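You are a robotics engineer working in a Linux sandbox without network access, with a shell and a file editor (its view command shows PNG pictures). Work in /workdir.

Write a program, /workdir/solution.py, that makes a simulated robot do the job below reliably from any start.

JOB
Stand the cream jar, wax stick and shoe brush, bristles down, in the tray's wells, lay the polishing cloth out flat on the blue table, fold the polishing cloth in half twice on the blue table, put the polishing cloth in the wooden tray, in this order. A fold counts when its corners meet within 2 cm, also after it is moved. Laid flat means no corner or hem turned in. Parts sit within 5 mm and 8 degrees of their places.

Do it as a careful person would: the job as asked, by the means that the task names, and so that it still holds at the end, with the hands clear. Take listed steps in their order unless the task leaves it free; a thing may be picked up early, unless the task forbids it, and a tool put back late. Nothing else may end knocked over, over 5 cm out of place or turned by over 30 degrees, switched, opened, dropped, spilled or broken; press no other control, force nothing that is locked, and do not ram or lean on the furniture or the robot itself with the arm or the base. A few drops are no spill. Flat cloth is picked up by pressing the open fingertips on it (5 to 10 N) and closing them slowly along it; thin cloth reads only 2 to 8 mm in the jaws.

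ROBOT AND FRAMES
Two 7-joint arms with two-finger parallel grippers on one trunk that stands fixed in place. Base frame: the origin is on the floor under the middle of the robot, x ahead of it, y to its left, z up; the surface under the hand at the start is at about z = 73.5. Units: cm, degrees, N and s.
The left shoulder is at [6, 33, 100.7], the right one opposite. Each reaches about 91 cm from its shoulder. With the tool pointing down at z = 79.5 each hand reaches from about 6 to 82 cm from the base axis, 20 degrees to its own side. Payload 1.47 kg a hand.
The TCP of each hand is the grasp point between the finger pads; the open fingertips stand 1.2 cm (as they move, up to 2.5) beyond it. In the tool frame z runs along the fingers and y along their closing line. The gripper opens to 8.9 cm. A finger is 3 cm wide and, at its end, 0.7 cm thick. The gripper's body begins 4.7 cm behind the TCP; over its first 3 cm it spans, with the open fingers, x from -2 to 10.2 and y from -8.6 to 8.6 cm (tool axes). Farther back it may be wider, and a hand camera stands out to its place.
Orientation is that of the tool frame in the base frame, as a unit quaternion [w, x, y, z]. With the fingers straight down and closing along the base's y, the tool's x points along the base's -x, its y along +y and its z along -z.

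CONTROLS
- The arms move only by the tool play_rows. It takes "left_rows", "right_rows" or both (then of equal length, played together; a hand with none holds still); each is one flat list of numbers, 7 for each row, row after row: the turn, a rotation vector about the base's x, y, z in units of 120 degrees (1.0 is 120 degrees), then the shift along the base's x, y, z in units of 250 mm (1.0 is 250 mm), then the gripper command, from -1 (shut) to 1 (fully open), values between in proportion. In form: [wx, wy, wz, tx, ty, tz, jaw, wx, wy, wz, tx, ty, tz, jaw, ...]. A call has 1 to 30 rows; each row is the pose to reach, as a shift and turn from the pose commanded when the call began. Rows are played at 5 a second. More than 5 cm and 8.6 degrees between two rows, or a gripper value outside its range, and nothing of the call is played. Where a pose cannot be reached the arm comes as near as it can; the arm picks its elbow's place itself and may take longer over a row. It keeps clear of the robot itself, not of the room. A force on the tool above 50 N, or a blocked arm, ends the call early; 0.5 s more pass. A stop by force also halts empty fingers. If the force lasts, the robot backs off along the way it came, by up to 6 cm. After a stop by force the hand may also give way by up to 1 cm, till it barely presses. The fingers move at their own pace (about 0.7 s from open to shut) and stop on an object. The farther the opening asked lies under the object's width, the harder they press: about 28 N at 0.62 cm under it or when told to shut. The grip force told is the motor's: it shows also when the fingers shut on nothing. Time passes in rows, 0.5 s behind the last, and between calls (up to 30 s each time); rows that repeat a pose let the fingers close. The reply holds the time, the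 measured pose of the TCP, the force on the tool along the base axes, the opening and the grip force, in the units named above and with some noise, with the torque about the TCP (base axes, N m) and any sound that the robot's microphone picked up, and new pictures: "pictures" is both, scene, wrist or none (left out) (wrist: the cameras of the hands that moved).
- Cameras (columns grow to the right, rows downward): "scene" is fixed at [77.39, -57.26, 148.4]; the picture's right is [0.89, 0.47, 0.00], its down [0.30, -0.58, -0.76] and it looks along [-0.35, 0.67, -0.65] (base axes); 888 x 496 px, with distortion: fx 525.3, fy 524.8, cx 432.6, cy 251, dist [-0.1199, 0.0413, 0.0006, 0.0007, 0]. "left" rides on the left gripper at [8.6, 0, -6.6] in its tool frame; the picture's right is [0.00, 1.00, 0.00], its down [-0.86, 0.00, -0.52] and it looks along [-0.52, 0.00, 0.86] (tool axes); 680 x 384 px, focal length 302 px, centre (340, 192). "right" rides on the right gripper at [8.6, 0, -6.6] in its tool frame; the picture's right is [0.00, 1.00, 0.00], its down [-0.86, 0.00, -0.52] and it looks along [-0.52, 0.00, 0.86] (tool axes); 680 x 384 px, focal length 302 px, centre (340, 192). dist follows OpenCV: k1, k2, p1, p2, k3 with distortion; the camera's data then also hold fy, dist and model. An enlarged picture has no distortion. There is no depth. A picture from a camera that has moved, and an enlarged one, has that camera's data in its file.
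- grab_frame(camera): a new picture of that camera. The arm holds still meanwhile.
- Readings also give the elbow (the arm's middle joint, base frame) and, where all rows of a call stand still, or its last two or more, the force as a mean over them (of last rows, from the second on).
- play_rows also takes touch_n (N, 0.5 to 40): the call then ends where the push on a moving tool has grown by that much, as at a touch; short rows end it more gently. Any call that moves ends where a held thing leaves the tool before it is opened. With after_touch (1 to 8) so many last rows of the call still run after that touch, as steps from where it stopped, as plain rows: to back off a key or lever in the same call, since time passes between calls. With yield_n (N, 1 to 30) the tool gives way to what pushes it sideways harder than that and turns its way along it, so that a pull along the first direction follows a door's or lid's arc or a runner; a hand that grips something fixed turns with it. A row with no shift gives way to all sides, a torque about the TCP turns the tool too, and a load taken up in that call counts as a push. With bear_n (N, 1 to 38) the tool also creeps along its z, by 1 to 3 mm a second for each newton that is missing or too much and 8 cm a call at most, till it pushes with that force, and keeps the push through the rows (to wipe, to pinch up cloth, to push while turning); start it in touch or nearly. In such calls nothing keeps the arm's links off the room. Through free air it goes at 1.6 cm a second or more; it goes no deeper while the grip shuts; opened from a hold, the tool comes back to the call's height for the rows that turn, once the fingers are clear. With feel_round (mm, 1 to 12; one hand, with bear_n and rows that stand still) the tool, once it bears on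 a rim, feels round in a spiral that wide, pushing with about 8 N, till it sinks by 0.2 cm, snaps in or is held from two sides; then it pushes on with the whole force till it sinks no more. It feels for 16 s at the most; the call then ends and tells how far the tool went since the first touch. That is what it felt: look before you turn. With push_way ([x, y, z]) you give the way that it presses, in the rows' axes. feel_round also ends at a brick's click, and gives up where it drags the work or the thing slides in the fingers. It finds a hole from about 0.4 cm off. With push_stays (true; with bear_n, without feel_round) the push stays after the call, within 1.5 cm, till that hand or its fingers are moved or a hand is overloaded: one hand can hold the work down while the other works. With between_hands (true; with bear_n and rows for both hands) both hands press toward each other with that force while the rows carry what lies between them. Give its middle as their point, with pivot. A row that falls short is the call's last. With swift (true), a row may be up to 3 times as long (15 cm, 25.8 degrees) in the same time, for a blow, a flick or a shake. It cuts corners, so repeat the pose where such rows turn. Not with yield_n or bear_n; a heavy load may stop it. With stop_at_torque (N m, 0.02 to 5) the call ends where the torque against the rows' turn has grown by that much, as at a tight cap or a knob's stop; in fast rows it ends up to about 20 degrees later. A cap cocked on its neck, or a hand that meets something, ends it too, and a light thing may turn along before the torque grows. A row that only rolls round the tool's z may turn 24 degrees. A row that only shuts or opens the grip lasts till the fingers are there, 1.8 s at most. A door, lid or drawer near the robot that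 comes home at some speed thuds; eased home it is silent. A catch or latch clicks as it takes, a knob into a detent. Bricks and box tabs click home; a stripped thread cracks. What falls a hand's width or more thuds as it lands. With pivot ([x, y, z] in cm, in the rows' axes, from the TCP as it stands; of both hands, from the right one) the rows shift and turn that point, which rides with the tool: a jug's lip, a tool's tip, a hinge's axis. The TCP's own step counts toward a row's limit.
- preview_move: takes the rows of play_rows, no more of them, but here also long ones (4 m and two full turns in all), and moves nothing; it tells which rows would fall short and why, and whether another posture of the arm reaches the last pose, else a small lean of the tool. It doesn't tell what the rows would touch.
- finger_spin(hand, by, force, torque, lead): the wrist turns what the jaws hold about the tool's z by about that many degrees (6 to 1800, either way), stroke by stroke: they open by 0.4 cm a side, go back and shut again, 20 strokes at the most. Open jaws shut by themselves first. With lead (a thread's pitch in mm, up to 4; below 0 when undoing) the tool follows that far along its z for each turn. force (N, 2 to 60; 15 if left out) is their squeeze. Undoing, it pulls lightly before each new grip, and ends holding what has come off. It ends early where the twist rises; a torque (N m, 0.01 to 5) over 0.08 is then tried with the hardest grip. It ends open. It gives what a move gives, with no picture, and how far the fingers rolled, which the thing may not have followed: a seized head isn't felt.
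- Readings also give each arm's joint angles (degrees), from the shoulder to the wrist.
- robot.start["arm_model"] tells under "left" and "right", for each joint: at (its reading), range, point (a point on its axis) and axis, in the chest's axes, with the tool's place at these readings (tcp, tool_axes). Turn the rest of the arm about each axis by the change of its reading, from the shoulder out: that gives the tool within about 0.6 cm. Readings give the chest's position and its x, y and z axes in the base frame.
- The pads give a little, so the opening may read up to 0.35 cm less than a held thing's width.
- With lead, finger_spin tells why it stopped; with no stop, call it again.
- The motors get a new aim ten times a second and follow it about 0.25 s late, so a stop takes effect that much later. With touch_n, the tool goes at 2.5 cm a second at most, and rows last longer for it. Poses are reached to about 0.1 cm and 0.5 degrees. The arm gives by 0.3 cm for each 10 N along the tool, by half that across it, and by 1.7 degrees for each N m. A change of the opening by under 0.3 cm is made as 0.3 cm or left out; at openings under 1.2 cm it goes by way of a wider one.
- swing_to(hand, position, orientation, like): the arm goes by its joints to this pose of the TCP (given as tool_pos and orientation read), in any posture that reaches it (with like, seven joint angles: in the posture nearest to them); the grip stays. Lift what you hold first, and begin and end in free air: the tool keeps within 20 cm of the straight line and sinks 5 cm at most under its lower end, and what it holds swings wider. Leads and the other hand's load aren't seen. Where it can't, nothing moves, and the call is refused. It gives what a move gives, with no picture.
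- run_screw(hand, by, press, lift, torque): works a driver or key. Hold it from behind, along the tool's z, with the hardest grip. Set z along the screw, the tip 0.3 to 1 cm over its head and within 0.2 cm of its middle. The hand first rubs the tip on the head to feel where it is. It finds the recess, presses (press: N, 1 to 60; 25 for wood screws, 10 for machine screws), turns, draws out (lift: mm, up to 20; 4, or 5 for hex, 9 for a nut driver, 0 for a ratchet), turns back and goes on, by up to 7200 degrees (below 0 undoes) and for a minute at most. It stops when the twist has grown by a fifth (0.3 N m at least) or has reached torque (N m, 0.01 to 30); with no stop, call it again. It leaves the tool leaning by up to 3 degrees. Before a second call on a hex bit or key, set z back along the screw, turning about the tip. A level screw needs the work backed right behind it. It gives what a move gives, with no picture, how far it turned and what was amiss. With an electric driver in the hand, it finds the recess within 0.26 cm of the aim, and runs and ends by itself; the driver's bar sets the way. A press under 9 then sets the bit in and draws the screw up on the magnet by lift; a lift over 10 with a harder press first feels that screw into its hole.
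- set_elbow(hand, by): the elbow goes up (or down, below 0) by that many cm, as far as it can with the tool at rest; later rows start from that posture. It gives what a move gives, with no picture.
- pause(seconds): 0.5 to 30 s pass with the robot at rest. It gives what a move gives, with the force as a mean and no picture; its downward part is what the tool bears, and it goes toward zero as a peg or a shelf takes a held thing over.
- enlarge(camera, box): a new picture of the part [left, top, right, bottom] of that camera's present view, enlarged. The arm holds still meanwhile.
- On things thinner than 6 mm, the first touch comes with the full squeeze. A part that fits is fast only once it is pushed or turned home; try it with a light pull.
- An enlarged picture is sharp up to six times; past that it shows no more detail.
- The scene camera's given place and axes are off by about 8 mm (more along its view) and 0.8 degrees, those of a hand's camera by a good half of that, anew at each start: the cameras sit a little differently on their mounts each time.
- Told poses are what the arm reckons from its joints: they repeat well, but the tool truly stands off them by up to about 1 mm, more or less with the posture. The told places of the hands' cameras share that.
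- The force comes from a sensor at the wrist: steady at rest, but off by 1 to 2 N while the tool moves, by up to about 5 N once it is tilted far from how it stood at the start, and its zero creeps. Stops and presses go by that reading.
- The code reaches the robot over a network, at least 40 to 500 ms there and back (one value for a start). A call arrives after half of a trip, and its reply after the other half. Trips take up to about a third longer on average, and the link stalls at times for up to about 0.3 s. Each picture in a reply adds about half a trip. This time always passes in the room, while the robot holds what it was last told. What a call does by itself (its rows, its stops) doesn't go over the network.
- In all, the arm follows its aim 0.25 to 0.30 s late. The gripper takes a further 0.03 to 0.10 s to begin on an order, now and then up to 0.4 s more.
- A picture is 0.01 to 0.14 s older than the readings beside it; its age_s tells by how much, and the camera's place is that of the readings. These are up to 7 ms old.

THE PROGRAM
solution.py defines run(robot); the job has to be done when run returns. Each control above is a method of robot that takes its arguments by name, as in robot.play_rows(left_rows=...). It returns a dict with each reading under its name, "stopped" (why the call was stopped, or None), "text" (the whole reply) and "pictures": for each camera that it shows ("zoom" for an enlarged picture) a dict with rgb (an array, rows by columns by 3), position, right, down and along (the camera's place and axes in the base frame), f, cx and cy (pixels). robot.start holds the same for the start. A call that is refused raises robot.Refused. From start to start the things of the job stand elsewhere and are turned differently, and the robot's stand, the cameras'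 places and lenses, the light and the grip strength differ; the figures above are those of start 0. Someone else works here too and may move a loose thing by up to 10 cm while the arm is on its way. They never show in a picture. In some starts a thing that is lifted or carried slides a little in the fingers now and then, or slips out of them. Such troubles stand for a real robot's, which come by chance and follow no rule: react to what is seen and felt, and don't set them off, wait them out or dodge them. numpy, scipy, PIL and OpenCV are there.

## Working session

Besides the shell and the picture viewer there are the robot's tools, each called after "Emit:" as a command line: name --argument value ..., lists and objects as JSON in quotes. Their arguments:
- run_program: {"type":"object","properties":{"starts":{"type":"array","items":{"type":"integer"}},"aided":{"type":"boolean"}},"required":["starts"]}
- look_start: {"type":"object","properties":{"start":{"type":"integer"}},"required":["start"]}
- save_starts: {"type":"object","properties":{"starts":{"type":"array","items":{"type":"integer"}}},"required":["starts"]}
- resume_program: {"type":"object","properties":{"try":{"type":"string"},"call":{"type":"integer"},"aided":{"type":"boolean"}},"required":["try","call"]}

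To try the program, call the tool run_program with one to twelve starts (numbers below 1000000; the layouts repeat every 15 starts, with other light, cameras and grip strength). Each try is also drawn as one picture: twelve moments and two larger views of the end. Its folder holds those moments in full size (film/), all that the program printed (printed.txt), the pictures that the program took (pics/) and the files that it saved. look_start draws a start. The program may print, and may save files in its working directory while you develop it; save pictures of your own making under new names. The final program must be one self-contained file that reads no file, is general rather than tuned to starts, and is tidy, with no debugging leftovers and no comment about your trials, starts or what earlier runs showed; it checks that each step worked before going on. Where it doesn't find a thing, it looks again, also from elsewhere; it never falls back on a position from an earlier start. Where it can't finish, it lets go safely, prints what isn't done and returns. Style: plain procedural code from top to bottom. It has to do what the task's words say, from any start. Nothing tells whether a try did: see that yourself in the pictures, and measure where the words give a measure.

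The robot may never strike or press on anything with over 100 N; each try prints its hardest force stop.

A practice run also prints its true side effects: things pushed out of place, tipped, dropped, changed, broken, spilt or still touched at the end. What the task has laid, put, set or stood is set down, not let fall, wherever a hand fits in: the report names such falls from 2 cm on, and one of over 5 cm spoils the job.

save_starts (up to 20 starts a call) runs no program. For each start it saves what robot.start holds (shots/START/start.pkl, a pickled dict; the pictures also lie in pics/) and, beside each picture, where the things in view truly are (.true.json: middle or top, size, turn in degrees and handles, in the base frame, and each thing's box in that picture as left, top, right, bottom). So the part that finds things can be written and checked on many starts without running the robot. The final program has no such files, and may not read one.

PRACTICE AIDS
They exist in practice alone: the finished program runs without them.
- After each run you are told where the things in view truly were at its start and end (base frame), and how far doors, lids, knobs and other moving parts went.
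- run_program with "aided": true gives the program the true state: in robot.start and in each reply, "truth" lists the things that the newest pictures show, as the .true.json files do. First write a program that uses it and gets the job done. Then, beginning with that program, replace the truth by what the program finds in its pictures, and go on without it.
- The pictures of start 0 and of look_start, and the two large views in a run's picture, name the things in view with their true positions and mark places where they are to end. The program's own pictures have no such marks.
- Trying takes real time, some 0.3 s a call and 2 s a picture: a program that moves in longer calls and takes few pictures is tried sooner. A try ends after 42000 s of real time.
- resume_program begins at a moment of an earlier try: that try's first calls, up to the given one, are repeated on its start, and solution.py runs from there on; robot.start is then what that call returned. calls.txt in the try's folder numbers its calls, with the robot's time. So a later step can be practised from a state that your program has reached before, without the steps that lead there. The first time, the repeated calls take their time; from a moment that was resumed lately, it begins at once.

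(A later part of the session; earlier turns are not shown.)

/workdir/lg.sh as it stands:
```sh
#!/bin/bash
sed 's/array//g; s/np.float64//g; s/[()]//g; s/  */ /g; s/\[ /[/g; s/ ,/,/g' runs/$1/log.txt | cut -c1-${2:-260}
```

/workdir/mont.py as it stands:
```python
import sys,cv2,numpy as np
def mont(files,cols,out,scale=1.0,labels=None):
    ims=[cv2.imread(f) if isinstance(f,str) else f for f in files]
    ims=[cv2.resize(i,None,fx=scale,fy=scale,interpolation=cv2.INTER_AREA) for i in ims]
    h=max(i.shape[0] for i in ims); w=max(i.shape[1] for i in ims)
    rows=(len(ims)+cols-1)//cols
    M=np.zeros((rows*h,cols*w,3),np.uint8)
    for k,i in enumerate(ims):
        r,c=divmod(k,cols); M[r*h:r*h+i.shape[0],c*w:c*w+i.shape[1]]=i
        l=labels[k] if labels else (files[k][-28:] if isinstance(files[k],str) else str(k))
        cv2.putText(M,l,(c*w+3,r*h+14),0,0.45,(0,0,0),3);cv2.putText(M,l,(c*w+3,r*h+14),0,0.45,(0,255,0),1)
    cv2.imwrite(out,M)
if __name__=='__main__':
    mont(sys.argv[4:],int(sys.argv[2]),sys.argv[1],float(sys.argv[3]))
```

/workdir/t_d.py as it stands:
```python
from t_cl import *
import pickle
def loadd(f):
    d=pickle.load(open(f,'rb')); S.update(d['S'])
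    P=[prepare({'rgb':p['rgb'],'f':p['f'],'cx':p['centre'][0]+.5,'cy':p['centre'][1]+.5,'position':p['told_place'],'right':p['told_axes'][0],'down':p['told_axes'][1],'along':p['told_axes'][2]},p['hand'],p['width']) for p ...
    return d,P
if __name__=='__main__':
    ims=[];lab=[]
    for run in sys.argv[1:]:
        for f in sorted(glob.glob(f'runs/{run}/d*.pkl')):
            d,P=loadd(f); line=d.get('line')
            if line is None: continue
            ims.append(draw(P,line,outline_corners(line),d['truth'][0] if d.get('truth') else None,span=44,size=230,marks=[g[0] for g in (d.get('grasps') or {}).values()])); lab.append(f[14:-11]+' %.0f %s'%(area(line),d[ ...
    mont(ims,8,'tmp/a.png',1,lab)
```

Emit:
run_program --starts '[0,3,5,8,4,13]' --aided true

```text
start 0: the program ran to its end; ended at 577 s after 280 calls; force stops 0; side effects: none; picture: runs/018_start0/film.png
truly, at the start (base frame, cm): shoe brush middle [71.0, 24.0, 75.2], turned -90.0 degrees; cream jar middle [75.2, 15.1, 75.5], turned -47.0 degrees; wax stick middle [76.1, 22.1, 76.4], turned -179.0 degrees; polishing cloth middle [77.2, -7.7, 75.4], its own corners [[71.5, 2.2, 73.6], [76.1, -6.4, 73.6], [88.1, -13.0, 70.6], [70.2, -8.4, 73.8]], 25% lying open; blue table top [59.0, 0.5, 73.5], turned 0.0 degrees; wooden tray top [48.5, 20.0, 74.1], turned -90.0 degrees; guide plate middle [29.0, 59.5, 75.3], turned -90.0 degrees; top plate middle [37.2, 59.5, 75.8], turned -90.0 degrees; rib rest middle [29.0, 59.5, 74.1], turned -90.0 degrees; die base middle [46.5, 59.5, 78.6], turned -90.0 degrees; medium punch middle [33.2, 44.0, 76.5], turned -90.0 degrees; medium punch middle [37.6, 44.0, 76.5], turned -90.0 degrees; large punch middle [42.0, 44.0, 76.5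], turned -90.0 degrees; small punch middle [35.4, 40.0, 76.5], turned -90.0 degrees; medium punch middle [46.4, 44.0, 76.5], turned -90.0 degrees; small punch middle [39.8, 40.0, 76.5], turned -90.0 degrees
truly, at the end (base frame, cm): shoe brush middle [61.8, 24.9, 75.9], turned -90.0 degrees; cream jar middle [61.7, 16.8, 76.1], turned -137.0 degrees; wax stick middle [61.7, 12.1, 77.0], turned 92.0 degrees; polishing cloth middle [53.4, -11.7, 73.9], its own corners [[67.7, 2.2, 74.8], [44.4, 2.2, 73.6], [39.8, -20.7, 74.3], [66.4, -17.3, 74.5]], 78% lying open; blue table top [59.0, 0.5, 73.5], turned 0.0 degrees; wooden tray top [48.5, 20.0, 74.1], turned -90.0 degrees; wooden tray middle [52.0, 20.0, 74.8], turned -90.0 degrees; moulded upper middle [61.2, -42.1, 78.1], turned 0.0 degrees; toe rest middle [60.3, -42.0, 75.3], turned 0.0 degrees; small punch middle [39.8, 40.0, 76.5], turned -90.0 degrees; small punch middle [44.2, 40.0, 76.5], turned -90.0 degrees; small punch middle [35.4, 40.0, 76.5], turned -90.0 degrees; medium punch middle [48.6, 40.0, 76.5], turned -90.0 degrees; punch rack middle [42.0, 42.0, 74.6], turned -90.0 degrees; large punch middle [42.0, 44.0, 76.5], turned -90.0 degrees; medium punch middle [37.6, 44.0, 76.5], turned -90.0 degrees
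truly, parts that move: eighth strap end turns from 0 (shut) to 125 (open) degrees: 125 at the start, 125 to 125 on the way, 125 at the end; seventh strap end turns from 0 (shut) to 125 (open) degrees: 125 at the start, 125 to 125 on the way, 125 at the end; sixth strap end turns from 0 (shut) to 125 (open) degrees: 125 at the start, 125 to 125 on the way, 125 at the end; ninth strap end turns from 0 (shut) to 125 (open) degrees: 125 at the start, 125 to 125 on the way, 125 at the end; first strap end turns from 0 (shut) to 125 (open) degrees: 125 at the start, 125 to 125 on the way, 125 at the end; second strap end turns from 0 (shut) to 125 (open) degrees: 125 at the start, 125 to 125 on the way, 125 at the end; third strap end turns from 0 (shut) to 125 (open) degrees: 125 at the start, 125 to 125 on the way, 125 at the end; fourth strap end turns from 0 (shut) to 125 (open) degrees: 125 at the start, 125 to 125 on the way, 125 at the end

start 3: the program ran to its end; ended at 707 s after 341 calls; force stops 0; side effects: none; picture: runs/018_start3/film.png
truly, at the start (base frame, cm): shoe brush middle [75.7, -3.3, 75.2], turned -40.0 degrees; cream jar middle [71.9, -20.2, 75.5], turned 167.0 degrees; wax stick middle [52.4, -11.0, 76.4], turned 103.0 degrees; polishing cloth middle [67.2, -18.1, 75.4], its own corners [[65.7, -7.0, 73.6], [68.6, -16.3, 73.6], [76.6, -29.5, 74.0], [58.5, -17.2, 73.7]], 29% lying open; blue table top [59.0, -9.5, 73.5], turned 0.0 degrees; wooden tray top [48.5, 10.0, 74.1], turned -90.0 degrees; wooden tray middle [52.0, 10.0, 74.8], turned -90.0 degrees; small punch middle [39.8, 30.0, 76.5], turned -90.0 degrees; small punch middle [35.4, 30.0, 76.5], turned -90.0 degrees; small punch middle [44.2, 30.0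, 76.5], turned -90.0 degrees; medium punch middle [48.6, 30.0, 76.5], turned -90.0 degrees; medium punch middle [37.6, 34.0, 76.5], turned -90.0 degrees; medium punch middle [33.2, 34.0, 76.5], turned -90.0 degrees; large punch middle [42.0, 34.0, 76.5], turned -90.0 degrees; medium punch middle [46.4, 34.0, 76.5], turned -90.0 degrees; punch rack middle [42.0, 32.0, 74.6], turned -90.0 degrees
truly, at the end (base frame, cm): shoe brush middle [61.9, 14.7, 75.8], turned -90.0 degrees; cream jar middle [61.8, 7.0, 76.1], turned -134.0 degrees; wax stick middle [61.7, 2.1, 77.0], turned 14.0 degrees; polishing cloth middle [54.0, -20.8, 73.8], its own corners [[44.7, -35.7, 73.6], [62.4, -29.8, 74.1], [67.9, -7.0, 73.6], [45.2, -5.9, 73.6]], 84% lying open; blue table top [59.0, -9.5, 73.5], turned 0.0 degrees; wooden tray top [48.5, 10.0, 74.1], turned -90.0 degrees; ninth strap end middle [58.6, -48.8, 82.3], turned to 125.0 degrees (shut 0.0, open 125.0); wooden tray middle [52.0, 10.0, 74.8], turned -90.0 degrees; first strap end middle [62.2, -48.3, 82.2], turned to 125.0 degrees (shut 0.0, open 125.0); moulded upper middle [61.2, -52.1, 78.1], turned 0.0 degrees; small punch middle [39.8, 30.0, 76.5], turned -90.0 degrees; small punch middle [44.2, 30.0, 76.5], turned -90.0 degrees; small punch middle [35.4, 30.0, 76.5], turned -90.0 degrees; medium punch middle [48.6, 30.0, 76.5], turned -90.0 degrees; punch rack middle [42.0, 32.0, 74.6], turned -90.0 degrees; large punch middle [42.0, 34.0, 76.5], turned -90.0 degrees
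truly, parts that move: first strap end turns from 0 (shut) to 125 (open) degrees: 125 at the start, 125 to 125 on the way, 125 at the end; ninth strap end turns from 0 (shut) to 125 (open) degrees: 125 at the start, 125 to 125 on the way, 125 at the end; second strap end turns from 0 (shut) to 125 (open) degrees: 125 at the start, 125 to 125 on the way, 125 at the end; eighth strap end turns from 0 (shut) to 125 (open) degrees: 125 at the start, 125 to 125 on the way, 125 at the end; third strap end turns from 0 (shut) to 125 (open) degrees: 125 at the start, 125 to 125 on the way, 125 at the end; seventh strap end turns from 0 (shut) to 125 (open) degrees: 125 at the start, 125 to 125 on the way, 125 at the end; sixth strap end turns from 0 (shut) to 125 (open) degrees: 125 at the start, 125 to 125 on the way, 125 at the end; fifth strap end turns from 0 (shut) to 125 (open) degrees: 125 at the start, 125 to 125 on the way, 125 at the end

start 5: the program ran to its end; ended at 589 s after 292 calls; force stops 0; side effects: none; picture: runs/018_start5/film.png
truly, at the start (base frame, cm): shoe brush middle [73.2, 22.4, 75.2], turned 158.0 degrees; cream jar middle [67.4, 2.7, 75.5], turned -8.0 degrees; wax stick middle [73.4, 12.5, 76.4], turned -149.0 degrees; polishing cloth middle [78.1, -8.3, 75.5], its own corners [[72.6, 1.1, 73.6], [76.4, -8.7, 73.6], [87.0, -17.2, 69.8], [72.0, -7.4, 73.6]], 24% lying open; blue table top [59.0, 0.5, 73.5], turned 0.0 degrees; wooden tray top [48.5, 20.0, 74.1], turned -90.0 degrees; ninth strap end middle [58.6, -38.8, 82.3], turned to 125.0 degrees (shut 0.0, open 125.0); small punch middle [39.8, 40.0, 76.5], turned -90.0 degrees; small punch middle [44.2, 40.0, 76.5], turned -90.0 degrees; small punch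 middle [35.4, 40.0, 76.5], turned -90.0 degrees; first strap end middle [62.2, -38.3, 82.2], turned to 125.0 degrees (shut 0.0, open 125.0); medium punch middle [48.6, 40.0, 76.5], turned -90.0 degrees; wooden tray middle [52.0, 20.0, 74.8], turned -90.0 degrees; medium punch middle [37.6, 44.0, 76.5], turned -90.0 degrees; large punch middle [42.0, 44.0, 76.5], turned -90.0 degrees; medium punch middle [46.4, 44.0, 76.5], turned -90.0 degrees
truly, at the end (base frame, cm): shoe brush middle [61.9, 24.6, 75.8], turned 90.0 degrees; cream jar middle [61.8, 17.0, 76.1], turned -98.0 degrees; wax stick middle [61.8, 12.1, 77.0], turned 121.0 degrees; polishing cloth middle [53.5, -10.5, 73.7], its own corners [[67.1, 4.2, 74.5], [67.6, -24.8, 73.6], [44.5, -25.6, 73.6], [44.3, 3.8, 73.6]], 90% lying open; blue table top [59.0, 0.5, 73.5], turned 0.0 degrees; wooden tray top [48.5, 20.0, 74.1], turned -90.0 degrees; wooden tray middle [52.0, 20.0, 74.8], turned -90.0 degrees; ninth strap end middle [58.6, -38.8, 82.3], turned to 125.0 degrees (shut 0.0, open 125.0); moulded upper middle [61.2, -42.1, 78.1], turned 0.0 degrees; eighth strap end middle [58.6, -45.2, 82.3], turned to 125.0 degrees (shut 0.0, open 125.0); toe rest middle [60.3, -42.0, 75.3], turned 0.0 degrees; seventh strap end middle [62.9, -45.6, 82.2], turned to 125.0 degrees (shut 0.0, open 125.0); sixth strap end middle [65.4, -45.2, 82.2], turned to 125.0 degrees (shut 0.0, open 125.0); fifth strap end middle [67.5, -43.8, 82.2], turned to 125.0 degrees (shut 0.0, open 125.0); small punch middle [39.8, 40.0, 76.5], turned -90.0 degrees; small punch middle [44.2, 40.0, 76.5], turned -90.0 degrees
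truly, parts that move: ninth strap end turns from 0 (shut) to 125 (open) degrees: 125 at the start, 125 to 125 on the way, 125 at the end; first strap end turns from 0 (shut) to 125 (open) degrees: 125 at the start, 125 to 125 on the way, 125 at the end; eighth strap end turns from 0 (shut) to 125 (open) degrees: 125 at the start, 125 to 125 on the way, 125 at the end; third strap end turns from 0 (shut) to 125 (open) degrees: 125 at the start, 125 to 125 on the way, 125 at the end; fourth strap end turns from 0 (shut) to 125 (open) degrees: 125 at the start, 125 to 125 on the way, 125 at the end; fifth strap end turns from 0 (shut) to 125 (open) degrees: 125 at the start, 125 to 125 on the way, 125 at the end; seventh strap end turns from 0 (shut) to 125 (open) degrees: 125 at the start, 125 to 125 on the way, 125 at the end; sixth strap end turns from 0 (shut) to 125 (open) degrees: 125 at the start, 125 to 125 on the way, 125 at the end

start 8: the program ran to its end; ended at 603 s after 291 calls; force stops 0; side effects: none; picture: runs/018_start8/film.png
truly, at the start (base frame, cm): shoe brush middle [74.1, 33.0, 75.2], turned 0.0 degrees; cream jar middle [76.7, 25.4, 75.5], turned 70.0 degrees; wax stick middle [67.9, -3.2, 76.4], turned -76.0 degrees; polishing cloth middle [75.5, -14.8, 75.8], its own corners [[79.1, -4.2, 73.8], [73.7, -15.1, 73.6], [82.7, -23.8, 74.2], [74.1, -9.1, 75.7]], 17% lying open; blue table top [59.0, 0.5, 73.5], turned 0.0 degrees; wooden tray top [48.5, 20.0, 74.1], turned -90.0 degrees; top plate middle [37.2, 59.5, 75.8], turned -90.0 degrees; guide plate middle [29.0, 59.5, 75.3], turned -90.0 degrees; rib rest middle [29.0, 59.5, 74.1], turned -90.0 degrees; die base middle [46.5, 59.5, 78.6], turned -90.0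 degrees; medium punch middle [33.2, 44.0, 76.5], turned -90.0 degrees; medium punch middle [37.6, 44.0, 76.5], turned -90.0 degrees; large punch middle [42.0, 44.0, 76.5], turned -90.0 degrees; small punch middle [35.4, 40.0, 76.5], turned -90.0 degrees; medium punch middle [46.4, 44.0, 76.5], turned -90.0 degrees; small punch middle [39.8, 40.0, 76.5], turned -90.0 degrees
truly, at the end (base frame, cm): wax stick middle [61.8, 12.1, 77.0], turned -166.0 degrees; polishing cloth middle [53.9, -8.7, 73.7], its own corners [[68.1, 5.3, 73.6], [68.3, -21.9, 73.6], [39.3, -23.4, 73.7], [39.5, 6.0, 73.6]], 93% lying open; blue table top [59.0, 0.5, 73.5], turned 0.0 degrees; wooden tray top [48.5, 20.0, 74.1], turned -90.0 degrees; second strap end middle [64.5, -38.3, 82.2], turned to 125.0 degrees (shut 0.0, open 125.0); first strap end middle [62.2, -38.3, 82.2], turned to 125.0 degrees (shut 0.0, open 125.0); ninth strap end middle [58.6, -38.8, 82.3], turned to 125.0 degrees (shut 0.0, open 125.0); moulded upper middle [61.2, -42.1, 78.1], turned 0.0 degrees; toe rest middle [60.3, -42.0, 75.3], turned 0.0 degrees; wooden tray middle [52.0, 20.0, 74.8], turned -90.0 degrees
truly, parts that move: ninth strap end turns from 0 (shut) to 125 (open) degrees: 125 at the start, 125 to 125 on the way, 125 at the end; first strap end turns from 0 (shut) to 125 (open) degrees: 125 at the start, 125 to 125 on the way, 125 at the end; second strap end turns from 0 (shut) to 125 (open) degrees: 125 at the start, 125 to 125 on the way, 125 at the end; eighth strap end turns from 0 (shut) to 125 (open) degrees: 125 at the start, 125 to 125 on the way, 125 at the end; third strap end turns from 0 (shut) to 125 (open) degrees: 125 at the start, 125 to 125 on the way, 125 at the end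; fourth strap end turns from 0 (shut) to 125 (open) degrees: 125 at the start, 125 to 125 on the way, 125 at the end; fifth strap end turns from 0 (shut) to 125 (open) degrees: 125 at the start, 125 to 125 on the way, 125 at the end; seventh strap end turns from 0 (shut) to 125 (open) degrees: 125 at the start, 125 to 125 on the way, 125 at the end

start 4: the program ran to its end; ended at 666 s after 323 calls; force stops 0; side effects: none; picture: runs/018_start4/film.png
truly, at the start (base frame, cm): shoe brush middle [74.9, 19.0, 75.2], turned 50.0 degrees; cream jar middle [66.7, 6.1, 75.5], turned 164.0 degrees; wax stick middle [69.4, 30.2, 76.4], turned -64.0 degrees; polishing cloth middle [76.6, -6.1, 75.2], its own corners [[73.5, 3.8, 73.6], [76.9, -4.7, 73.6], [86.9, -15.0, 73.4], [70.6, -2.5, 73.8]], 20% lying open; blue table top [59.0, 5.5, 73.5], turned 0.0 degrees; wooden tray top [48.5, 25.0, 74.1], turned -90.0 degrees; small punch middle [44.2, 45.0, 76.5], turned -90.0 degrees; medium punch middle [48.6, 45.0, 76.5], turned -90.0 degrees; small punch middle [39.8, 45.0, 76.5], turned -90.0 degrees; medium punch middle [46.4, 49.0, 76.5], turned -90.0 degrees; small punch middle [50.8, 49.0, 76.5], turned -90.0 degrees; ninth strap end middle [58.6, -33.8, 82.3], turned to 125.0 degrees (shut 0.0, open 125.0); large punch middle [42.0, 49.0, 76.5], turned -90.0 degrees; wooden tray middle [52.0, 25.0, 74.8], turned -90.0 degrees; medium punch middle [37.6, 49.0, 76.5], turned -90.0 degrees; punch rack middle [42.0, 47.0, 74.6], turned -90.0 degrees
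truly, at the end (base frame, cm): cream jar middle [61.8, 22.0, 76.1], turned 75.0 degrees; wax stick middle [61.8, 17.1, 77.0], turned -165.0 degrees; polishing cloth middle [55.5, -6.4, 74.0], its own corners [[64.7, 4.6, 78.1], [58.4, -18.2, 73.8], [41.8, -20.1, 73.6], [45.3, 9.2, 73.9]], 71% lying open; blue table top [59.0, 5.5, 73.5], turned 0.0 degrees; wooden tray top [48.5, 25.0, 74.1], turned -90.0 degrees; first strap end middle [62.2, -33.3, 82.2], turned to 125.0 degrees (shut 0.0, open 125.0); second strap end middle [64.5, -33.3, 82.2], turned to 125.0 degrees (shut 0.0, open 125.0); third strap end middle [67.0, -33.7, 82.2], turned to 125.0 degrees (shut 0.0, open 125.0); ninth strap end middle [58.6, -33.8, 82.3], turned to 125.0 degrees (shut 0.0, open 125.0); fourth strap end middle [68.9, -36.2, 82.2], turned to 125.0 degrees (shut 0.0, open 125.0); moulded upper middle [61.2, -37.1, 78.1], turned 0.0 degrees; toe rest middle [60.3, -37.0, 75.3], turned 0.0 degrees; fifth strap end middle [67.5, -38.8, 82.2], turned to 125.0 degrees (shut 0.0, open 125.0); wooden tray middle [52.0, 25.0, 74.8], turned -90.0 degrees; eighth strap end middle [58.6, -40.2, 82.3], turned to 125.0 degrees (shut 0.0, open 125.0); filled outsole middle [78.0, -41.0, 74.2], turned -90.0 degrees
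truly, parts that move: ninth strap end turns from 0 (shut) to 125 (open) degrees: 125 at the start, 125 to 125 on the way, 125 at the end; first strap end turns from 0 (shut) to 125 (open) degrees: 125 at the start, 125 to 125 on the way, 125 at the end; eighth strap end turns from 0 (shut) to 125 (open) degrees: 125 at the start, 125 to 125 on the way, 125 at the end; second strap end turns from 0 (shut) to 125 (open) degrees: 125 at the start, 125 to 125 on the way, 125 at the end; third strap end turns from 0 (shut) to 125 (open) degrees: 125 at the start, 125 to 125 on the way, 125 at the end; seventh strap end turns from 0 (shut) to 125 (open) degrees: 125 at the start, 125 to 125 on the way, 125 at the end; sixth strap end turns from 0 (shut) to 125 (open) degrees: 125 at the start, 125 to 125 on the way, 125 at the end; fourth strap end turns from 0 (shut) to 125 (open) degrees: 125 at the start, 125 to 125 on the way, 125 at the end

start 13: the program ran to its end; ended at 674 s after 286 calls; force stops 0; side effects: none; picture: runs/018_start13/film.png
truly, at the start (base frame, cm): shoe brush middle [72.0, 30.5, 75.2], turned 135.0 degrees; cream jar middle [77.2, 21.7, 75.5], turned 130.0 degrees; wax stick middle [68.0, 3.1, 76.4], turned -13.0 degrees; polishing cloth middle [71.0, -16.1, 75.5], its own corners [[68.2, -5.7, 73.6], [71.0, -16.7, 73.6], [81.0, -24.3, 75.4], [65.9, -11.2, 76.1]], 19% lying open; blue table top [59.0, 0.5, 73.5], turned 0.0 degrees; wooden tray top [48.5, 20.0, 74.1], turned -90.0 degrees; ninth strap end middle [58.6, -38.8, 82.3], turned to 125.0 degrees (shut 0.0, open 125.0); first strap end middle [62.2, -38.3, 82.2], turned to 125.0 degrees (shut 0.0, open 125.0); second strap end middle [64.5, -38.3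, 82.2], turned to 125.0 degrees (shut 0.0, open 125.0); third strap end middle [67.0, -38.7, 82.2], turned to 125.0 degrees (shut 0.0, open 125.0); fourth strap end middle [68.9, -41.2, 82.2], turned to 125.0 degrees (shut 0.0, open 125.0); eighth strap end middle [58.6, -45.2, 82.3], turned to 125.0 degrees (shut 0.0, open 125.0); fifth strap end middle [67.5, -43.8, 82.2], turned to 125.0 degrees (shut 0.0, open 125.0); seventh strap end middle [62.9, -45.6, 82.2], turned to 125.0 degrees (shut 0.0, open 125.0); sixth strap end middle [65.4, -45.2, 82.2], turned to 125.0 degrees (shut 0.0, open 125.0); moulded upper middle [61.2, -42.1, 78.1], turned 0.0 degrees
truly, at the end (base frame, cm): shoe brush middle [61.9, 24.6, 75.8], turned 89.0 degrees; cream jar middle [61.7, 16.9, 76.1], turned 115.0 degrees; wax stick middle [61.8, 12.1, 77.0], turned -103.0 degrees; polishing cloth middle [54.3, -11.6, 73.7], its own corners [[40.2, 2.8, 73.6], [41.0, -26.3, 74.3], [64.5, -25.8, 74.5], [59.4, 1.8, 73.9]], 85% lying open; blue table top [59.0, 0.5, 73.5], turned 0.0 degrees; wooden tray top [48.5, 20.0, 74.1], turned -90.0 degrees; moulded upper middle [61.2, -42.1, 78.1], turned 0.0 degrees; fifth strap end middle [67.5, -43.8, 82.2], turned to 125.0 degrees (shut 0.0, open 125.0); wooden tray middle [52.0, 20.0, 74.8], turned -90.0 degrees; filled outsole middle [78.0, -46.0, 74.2], turned -90.0 degrees; medium punch middle [48.6, 40.0, 76.5], turned -90.0 degrees; small punch middle [44.2, 40.0, 76.5], turned -90.0 degrees; small punch middle [50.8, 44.0, 76.5], turned -90.0 degrees; leaflet middle [93.9, -57.0, 86.8], turned -90.0 degrees
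truly, parts that move: ninth strap end turns from 0 (shut) to 125 (open) degrees: 125 at the start, 125 to 125 on the way, 125 at the end; first strap end turns from 0 (shut) to 125 (open) degrees: 125 at the start, 125 to 125 on the way, 125 at the end; second strap end turns from 0 (shut) to 125 (open) degrees: 125 at the start, 125 to 125 on the way, 125 at the end; third strap end turns from 0 (shut) to 125 (open) degrees: 125 at the start, 125 to 125 on the way, 125 at the end; fourth strap end turns from 0 (shut) to 125 (open) degrees: 125 at the start, 125 to 125 on the way, 125 at the end; eighth strap end turns from 0 (shut) to 125 (open) degrees: 125 at the start, 125 to 125 on the way, 125 at the end; fifth strap end turns from 0 (shut) to 125 (open) degrees: 125 at the start, 125 to 125 on the way, 125 at the end; seventh strap end turns from 0 (shut) to 125 (open) degrees: 125 at the start, 125 to 125 on the way, 125 at the end
```

```bash
cd /workdir && sed -i 's/mont(ims,8,/mont(ims,10,/; s/span=44,size=230/span=42,size=190/' t_d.py && python3 - <<'E'
s=open('/workdir/t_d.py').read()
s=s.replace("    mont(ims,10","        while len(ims)%10: ims.append(np.zeros((190,190,3),'u1')); lab.append('')\n    mont(ims,10")
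open('/workdir/t_d.py','w').write(s)
E
python3 t_d.py 018_start{0,3,5,8,4,13}; for r in 018_start{0,3,5,8,4,13}; do echo $r; ./lg.sh $r 400 | grep -E ' LAY |taut|!!' | cut -d' ' -f3- | cut -c1-90 | tr '\n' ';' | sed "s/'//g; s/False/F/g; s/True/T/g"; echo; done
```

```text
018_start0
LAY 10.0, 38.0 F F [right];LAY -5.0, 33.0 F T [left, right];taut 26.68 0.23 0.59;LAY -5.0, 33.0 F F [left, right];taut 23.23 0.62 0.59;LAY -5.0, 33.0 F F [left];taut 22.71 0.51 0.31;LAY -5.0, 33.0 F T [left, right];taut 17.31 0.27 0.31;LAY -5.0, 33.0 F T [left, right];taut 31.98 0.23 0.23;LAY -5.0, 33.0 F F [];taut 15.79 0.27 0.2;LAY -5.0, 33.0 F T [left, right];taut 20.31 0.23 0.35;LAY -5.0, 33.0 F T [left, right];taut 20.08 0.23 0.23;LAY 38.0, 32.0 T T [];taut 23.98 0.23 0.27;
018_start3
LAY -5.0, 33.0 F F [];taut 25.35 0.33 0.25;LAY -5.0, 33.0 F F [left];taut 25.34 0.55 0.25;LAY 10.0, 38.0 F F [left];LAY 10.0, 38.0 F F [right];!! left hand out of reach, approached as far as the arm can: row 7 row 7: the arm would me;!! left hand out of reach, approached as far as the arm can: row 2 row 2: the arm would me;!! left hand out of reach, approached as far as the arm can: row 1 row 1: the arm would me;!! left hand out of reach, approached as far as the arm can: row 2 row 2: the arm would me;!! left hand out of reach, approached as far as the arm can: row 1 row 1: the arm would me;!! left hand out of reach, approached as far as the arm can: row 8 row 8: the arm is stret;!! left hand out of reach, approached as far as the arm can: row 3 row 3: the arm would me;!! left hand out of reach, approached as far as the arm can: row 6 row 6: the arm would me;LAY -5.0, 33.0 F F [];!! left hand out of reach, approached as far as the arm can: row 2 row 2: the arm would me;taut 15.86 0.2 0.4;LAY -5.0, 33.0 F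 F [];taut 23.84 0.2 0.35;LAY -5.0, 33.0 F T [left, right];taut 22.07 0.25 0.25;LAY 10.0, 38.0 F T [left];LAY -5.0, 33.0 F F [right];taut 28.38 0.2 0.45;LAY 38.0, 32.0 T T [];taut 26.5 0.25 0.25;
018_start5
!! left hand out of reach, approached as far as the arm can: row 8 row 8: the arm is stret;LAY -5.0, 33.0 F F [left];taut 16.26 0.48 0.32;LAY -5.0, 33.0 F T [left, right];taut 23.48 0.24 0.24;LAY 38.0, 32.0 T T [];taut 26.02 0.24 0.24;LAY -5.0, 33.0 T F [];taut 25.55 0.24 0.24;LAY -5.0, 33.0 T F [];taut 25.78 0.24 0.24;LAY -5.0, 33.0 T F [left, right];taut 25.6 0.48 0.48;LAY 38.0, 32.0 T T [];taut 26.45 0.24 0.28;LAY -5.0, 33.0 T F [];taut 25.93 0.24 0.24;LAY -5.0, 33.0 T F [];taut 26.04 0.24 0.24;LAY 38.0, 32.0 T T [];taut 26.31 0.24 0.24;
018_start8
LAY 10.0, 38.0 F F [right];LAY 10.0, 38.0 F F [left];LAY 10.0, 38.0 F F [left];LAY 10.0, 38.0 F F [right];LAY -5.0, 33.0 F F [];taut 23.97 0.26 0.32;LAY 38.0, 32.0 T T [];taut 22.48 0.26 0.26;LAY -5.0, 33.0 T F [];taut 23.59 0.19 0.26;LAY 38.0, 32.0 T T [];!! left hand out of reach, approached as far as the arm can: row 5 row 5: the arm would me;taut 25.96 0.26 0.26;LAY 38.0, 32.0 T T [];taut 26.99 0.26 0.26;LAY -5.0, 33.0 T F [];taut 25.78 0.26 0.26;
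018_start4
!! stopped in row 4 left hand: the held thing left the tool; the commanded pose is now the;LAY 10.0, 38.0 F F [left];LAY 10.0, 38.0 F F [left];LAY 10.0, 38.0 F F [right];LAY 10.0, 38.0 F F [left];LAY 10.0, 38.0 F F [left];!! stopped in row 3 left hand: the held thing left the tool; the commanded pose is now the;LAY 10.0, 38.0 F F [left];LAY -5.0, 33.0 F T [left, right];taut 18.17 0.24 0.35;LAY -5.0, 33.0 F F [];taut 27.59 0.19 0.32;LAY -5.0, 33.0 F T [left, right];taut 14.41 0.24 0.51;LAY -5.0, 33.0 F T [left, right];taut 26.07 0.19 0.24;
018_start13
LAY 10.0, 38.0 F F [right];LAY 10.0, 38.0 F F [right];!! stopped in row 3 right hand: the held thing left the tool; the commanded pose is now th;LAY -5.0, 33.0 F T [left, right];taut 21.38 0.6 0.2;LAY -5.0, 33.0 F T [left, right];taut 22.35 0.24 0.4;LAY 38.0, 32.0 T T [];taut 26.65 0.24 0.24;LAY -5.0, 33.0 T F [right];taut 23.57 0.24 0.65;LAY 38.0, 32.0 T T [];taut 26.97 0.24 0.24;LAY 38.0, 32.0 T T [];taut 26.98 0.24 0.24;LAY -5.0, 33.0 T T [left, right];taut 26.37 0.24 0.32;LAY -5.0, 33.0 F T [left, right];taut 25.19 0.24 0.24;
```

View /workdir/tmp/a.png

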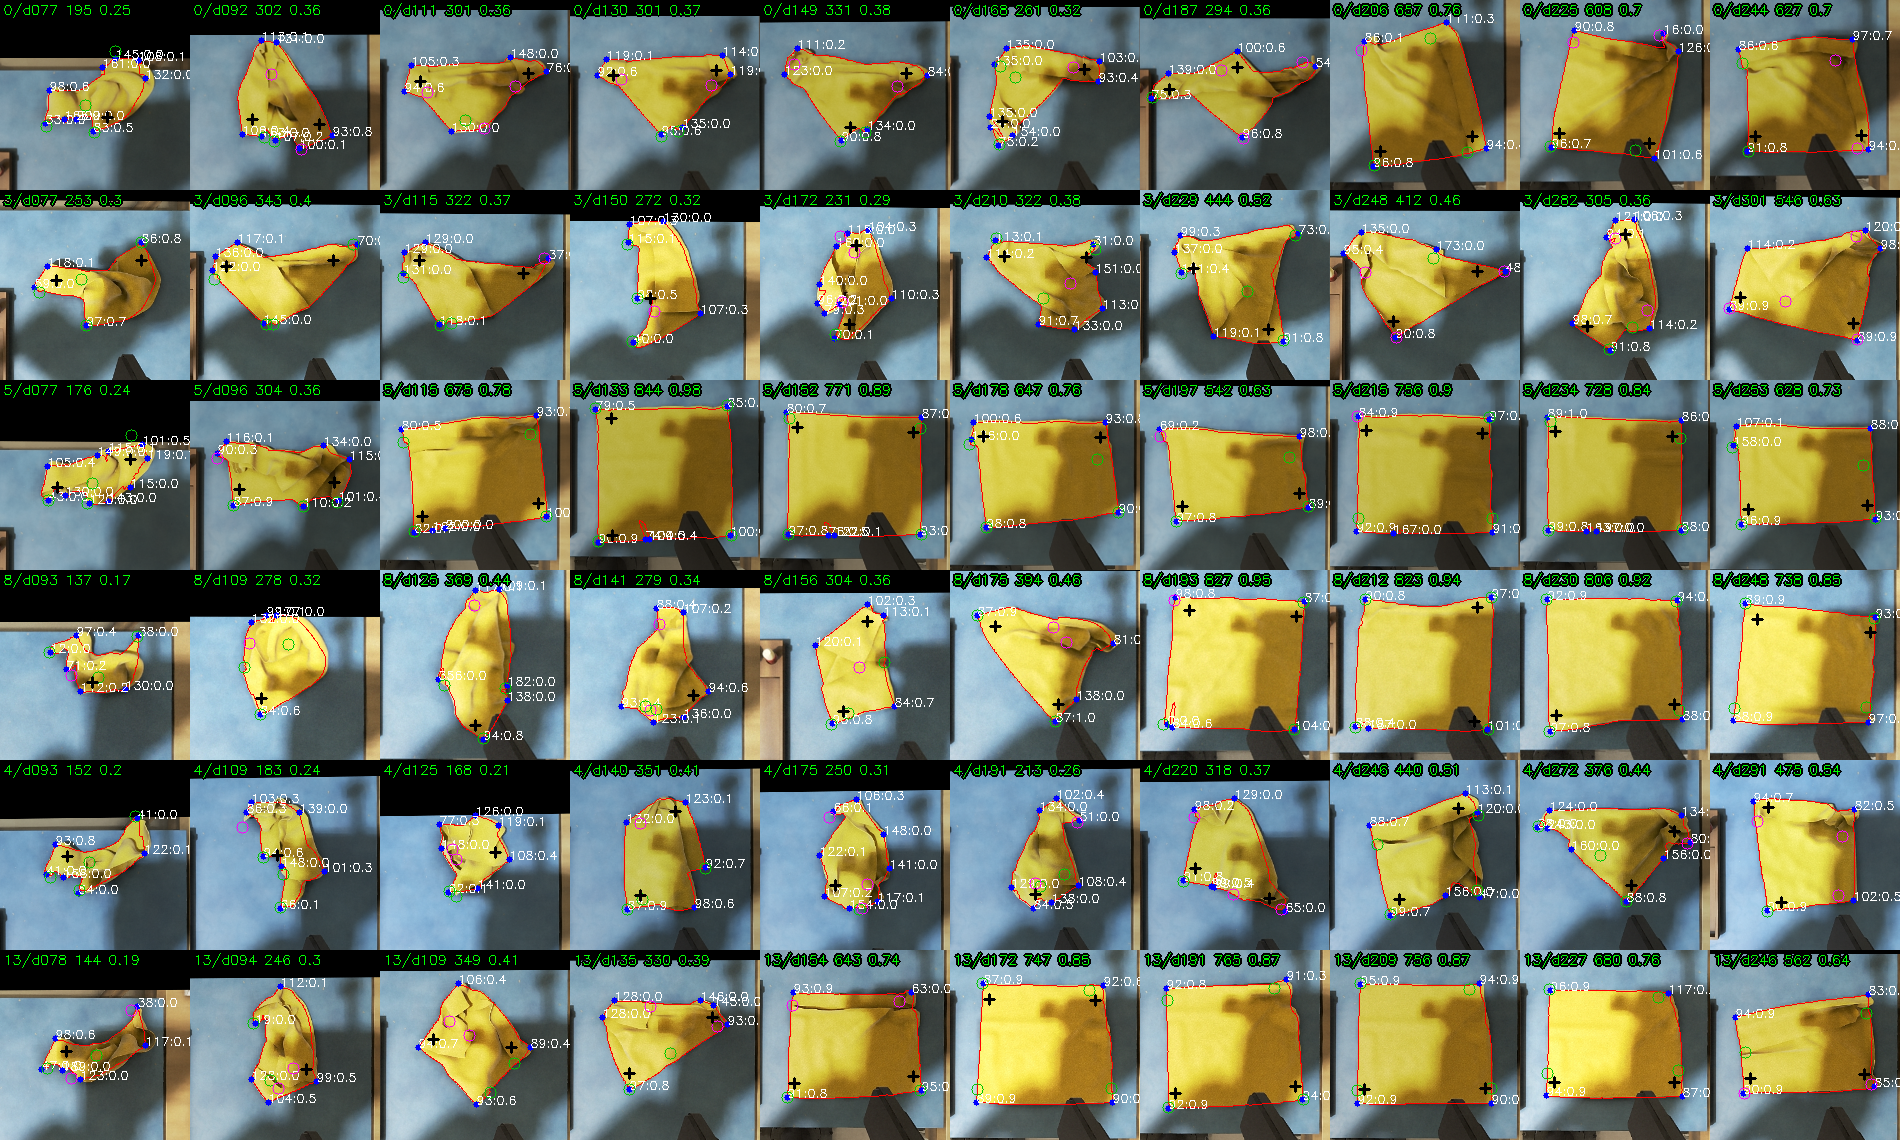

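```bash
cd /workdir && python3 - <<'E'
import glob,cv2
from mont import mont
ims=[];lab=[]
for run,sel in (('018_start13',slice(2,8)),('018_start5',slice(2,8)),('018_start0',slice(0,6))):
    fs=[f for f in sorted(glob.glob(f'runs/{run}/pics/*scene.png')) if '000_' not in f][sel]
    for f in fs:
        i=cv2.imread(f); ims.append(i); lab.append(f[9:17]+f[-13:-10])
import numpy as np
out=[]
for i in ims:
    h=cv2.cvtColor(i,cv2.COLOR_BGR2HSV); m=((h[...,0]>20)&(h[...,0]<34)&(h[...,1]>130)).astype('u1')
    n,l,st,c=cv2.connectedComponentsWithStats(m); k=1+np.argmax(st[1:,4]); x,y=c[k].astype(int)
    p=cv2.copyMakeBorder(i,150,150,150,150,0)
    out.append(cv2.resize(p[y+30:y+270,x+30:x+270],(300,300)))
mont(out,6,'tmp/a.png',1,lab)
E
./lg.sh 018_start13 330 | grep -E 'LOOK|snap| LAY' | sed -n '9,26p' | cut -d' ' -f2-
```

```text
#142] LAY -5.0, 33.0 False True ['left', 'right']
#145] snap hung [[43.5, 0.9, 81.4], [47.4, -25.2, 82.8], [44.9, -22.1, 107.2], [44.7, 2.2, 104.9]], 0.08, 108.2 [44.98, 0.44, 108.91], 0.24 [45., -22.41, 108.87], 0.4
#154] LOOK [[40.7, 3.1, 73.6], [42.3, -26.3, 73.6], [61.8, -21.5, 74.7], [61.1, 2.0, 74.4]], 0.74, 75.7
#161] LAY 38.0, 32.0 True True []
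#164] snap hung [[73.1, 3.7, 103.7], [72.7, -25.9, 103.8], [71.3, -22.4, 81.1], [74.7, 2.8, 80.7]], 0.08, 106.8 [72.1, 2.82, 107.74], 0.24 [72.55, -24.33, 107.87], 0.24
#172] LOOK [[44.8, 3.8, 73.6], [45.0, -25.8, 73.6], [66.6, -20.9, 74.0], [68.2, 2.6, 73.7]], 0.85, 75.2
#179] LAY -5.0, 33.0 True False ['right']
#182] snap hung [[45.4, 2.0, 81.6], [42.5, -24.7, 82.1], [45.8, -21.5, 104.8], [45.6, 2.7, 105.0]], 0.09, 107.9 [45.03, 1.09, 108.99], 0.24 [45.06, -22.98, 108.91], 0.65
#191] LOOK [[39.8, 2.0, 73.6], [41.5, -27.7, 73.6], [66.2, -21.5, 73.6], [63.4, 2.2, 73.6]], 0.87, 76.1
#198] LAY 38.0, 32.0 True True []
#201] snap hung [[73.3, 3.8, 103.7], [72.6, -25.9, 103.7], [70.9, -21.8, 81.2], [74.0, 3.6, 80.5]], 0.06, 106.9 [72.18, 2.9, 107.81], 0.24 [72.55, -24.57, 107.83], 0.24
#209] LOOK [[44.6, 4.0, 73.6], [44.9, -25.7, 73.6], [66.8, -20.9, 73.6], [68.3, 3.3, 73.6]], 0.87, 75.0
#216] LAY 38.0, 32.0 True True []
#219] snap hung [[73.3, 3.8, 101.2], [73.0, -25.3, 101.0], [70.8, -21.9, 84.1], [74.6, 3.4, 83.2]], 0.07, 106.8 [72.25, 2.97, 107.72], 0.24 [72.6, -24.51, 107.84], 0.24
#227] LOOK [[46.6, 3.9, 73.6], [47.3, -25.1, 73.6], [63.4, -20.5, 73.6], [65.3, 3.5, 73.6]], 0.76, 75.4
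#234] LAY -5.0, 33.0 True True ['left', 'right']
#237] snap hung [[45.2, 2.8, 99.3], [45.6, -25.8, 104.9], [43.4, -22.7, 88.7], [45.0, 3.3, 87.2]], 0.12, 107.9 [45.01, 2.46, 108.94], 0.24 [44.97, -24.41, 108.94], 0.32
#246] LOOK [[54.7, 2.2, 73.8], [63.5, -24.5, 74.1], [47.7, -25.6, 76.0], [45.7, 2.5, 74.3]], 0.64, 76.0
```

View /workdir/tmp/a.png

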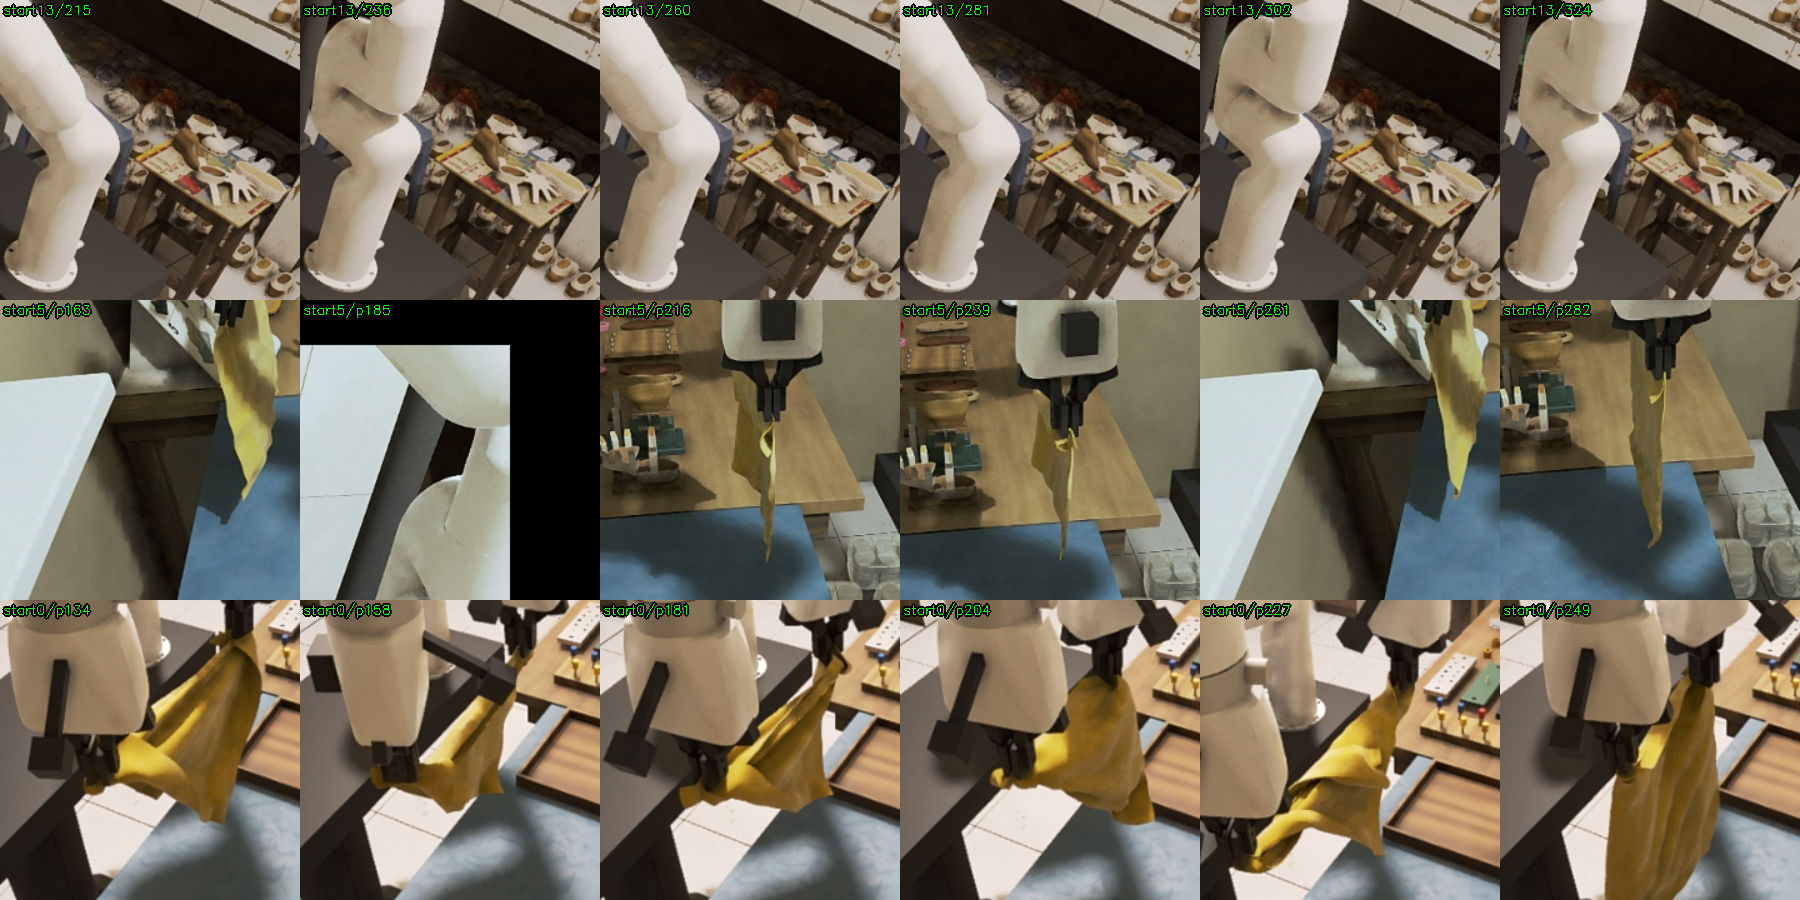

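```bash
cd /workdir && for r in 018_start4 018_start8 018_start3; do echo $r; ./lg.sh $r 400 | grep -E 'choices|preview|lifted|bare| LAY|unwind' | head -48 | cut -d' ' -f3- | sed "s/'//g; s/False/F/g; s/True/T/g; s/np\.//g; s/hand would fall short: row [0-9]* row/r/; s/the arm would meet the other arm/MEET/; s/; short by.*//; s/choices/\nC/; s/preview/pv/; s/lifted/L/; s/bare/b/" | tr '\n' ';' | sed 's/;C/\nC/g' | cut -c1-330; echo; done; tail -1 runs/018_start3/log.txt | cut -c1-30; for r in 018_start{0,3,5,8,4,13}; do grep -c unwind runs/$r/log.txt; done
```

```text
018_start4
unwind right [121.4, 27.3, -113.0, 123.3, 30.3, 39.3, -6.2] [43.0, -10.1, -25.4, 123.7, -21.5, 37.3, 30.7];
C -6.4, [[78., 0.], -4], F, F;b 0.13;L left, 0.35;LAY 10.0, 38.0 F F [left];
C -3.5, [[61., -4.], -26], F, F;b 0.0;L left, 0.32;LAY 10.0, 38.0 F F [left];
C -5.4, [[70., -12.], -53], F, F;b 0.15;L right, 0.32;LAY 10.0, 38.0 F F [right];
C 3.2, [[50., -2.], -22, [69., -10.], -28], F, F_;b 0.0;L left, 0.24 right, 0.0;L right, 0.16;L right, 0.16;LAY 10.0, 38.0 F F [left];
C -6.1, [[57., -3.], -88], F, F;b 0.01;L left, 0.32;LAY 10.0, 38.0 F F [left];
C -4.1, [[50., -5.], -3], F, F;b 0.0;L left, 0.16;L left, 0.0;L left, 0.19;LAY 10.0, 38.0 F F [left];
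C 2.9, [[59., 3.], 64, [52., -13.], -23], F_, T_;b 0.0;L left, 0.0 right, 0.35;L left, 0.24;LAY -5.0, 33.0 F T [left, right];
C 1.9, [[46., -1.], -35, [66., -14.], -12], F_, F_;b 0.0;L left, 0.08 right, 0.32;L left, 0.19;LAY -5.0, 33.0 F F [];
C 4.2, [[49., -11.], 48, [62., -21.], -31], F_, T_;b 0.0;L left, 0.24 right, 0.51;LAY -5.0, 33.0 F T [left, right];
C 3.7, [[67., 4.], 6, [46., 1.], 5], F_, T_;b 0.18;L left, 0.19 right, 0.24;LAY -5.0, 33.0 F T [left, right];

018_start8
unwind right [118.4, 30.5, -111.3, 122.8, 34.7, 40.9, -8.7] [44.3, -10.2, -26.6, 123.5, -21.9, 37.7, 31.0];
C -6.5, [[72., -14.], -15], F, F;b 0.17;L right, 0.51;LAY 10.0, 38.0 F F [right];
C -3.5, [[59., -9.], -66], F, F;b 0.0;L left, 0.26;LAY 10.0, 38.0 F F [left];
C -0.9, [[42., -13.], 7, [69., -14.], 6], F_, T_;pv left r 5: MEET;pv left r 5: MEET;pv left r 5: MEET;pv left r 5: MEET;pv left r 5: MEET;pv left r 5: MEET;b 0.0;L left, 0.26;LAY 10.0, 38.0 F F [left];
C -3.5, [[53., -21.], 51], F, F;b 0.0;L right, 0.35;LAY 10.0, 38.0 F F [right];
C 2.9, [[51., -3.], 17, [70., -8.], -11], F, F_;b 0.0;L left, 0.26 right, 0.32;LAY -5.0, 33.0 F F [];unwind left [-45.5, -44.9, 73.5, 122.5, 36.8, 47.4, 13.7] [2.3, -9.6, 13.1, 124.3, -9.3, 35.5, 21.6];
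C 10.4, [[65., -0.], -71, [48., -14.], 35], T_, T_;b 0.0;L left, 0.26 right, 0.26;LAY 38.0, 32.0 T T [];
C 16.1, [[65., -1.], -70, [64., -24.], -92], T_, F_;b 0.0;L left, 0.19 right, 0.26;LAY -5.0, 33.0 T F [];unwind left [-47.1, -48.3, 73.3, 121.9, 40.8, 49.5, 11.0] [2.3, -9.6, 13.1, 124.3, -9.3, 35.5, 21.6];
C 12.6, [[41., -20.], -4, [66., -21.], 0], T_, T_;b 0.0;L left, 0.26 right, 0.26;LAY 38.0, 32.0 T T [];unwind left [-74.5, 14.4, 122.5, 121.6, -45.0, 51.7, 70.3] [2.3, -9.6, 13.1, 124.3, -9.3, 35.5, 21.6];
C 13.9, [[42., 2.], -87, [44., -24.], -86], T_, T_;b 0.0;L left, 0.26 right, 0.26;LAY 38.0, 32.0 T T [];
C 15.9, [[64., -1.], -81, [61., -26.], -94], T_, F_;b 0.0;

018_start3
unwind right [126.2, 22.7, -115.9, 123.4, 21.9, 37.8, 0.0] [33.5, -9.5, -16.5, 123.9, -18.7, 36.9, 28.6];
C 2.6, [[68., -11.], -35, [73., -29.], -75], F_, F_;b 0.0;L left, 0.33 right, 0.25;LAY -5.0, 33.0 F F [];
C -1.3, [[63., -6.], -88, [65., -30.], -83], F, F_;b 0.0;L left, 0.55 right, 0.25;LAY -5.0, 33.0 F F [left];
C -4.1, [[66., -10.], -54, [64., -33.], -2], F_, F_;b 0.0;L left, 0.75 right, 0.0;L right, 0.05;L right, 0.07;LAY 10.0, 38.0 F F [left];
C -3.9, [[60., -21.], -53], F, F;b 0.0;L right, 0.12;L right, 0.2;LAY 10.0, 38.0 F F [right];
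C -2.9, [[51., -22.], 46, [68., -24.], -17], F_, F_;pv left hand would fall short: row 2, 6 row 2: MEET;pv left r 2: MEET;pv left r 2: MEET;pv left r 2: MEET;pv left r 2: MEET;b 0.0;L left, 0.15 right, 0.4;L left, 0.0;L left, 0.2;LAY -5.0, 33.0 F F [];unwind right [-38.7, -39.0, 33.1, 145.8, 36.8, 41.3, -28.7] [33.5, -9.5, -16.5
C 0.2, [[66., -11.], -35, [65., -29.], -93], F_, F_;b 0.0;L left, 0.2 right, 0.35;LAY -5.0, 33.0 F F [];
C 4.3, [[59., -11.], -38, [45., -28.], 52], F, T_;b 0.0;L left, 0.2 right, 0.25;LAY -5.0, 33.0 F T [left, right];
C 1.0, [[52., -11.], -56, [63., -29.], -17], F_, T_;b 0.0;L left, 0.25 right, 0.0;L right, 0.07;L right, 0.12;LAY 10.0, 38.0 F T [left];
C 2.7, [[50., -15.], -37, [70., -24.], -28], F, F_;b 0.0;

[693/2016 #311] snap hung ([[7
1
2
3
4
1
4
```

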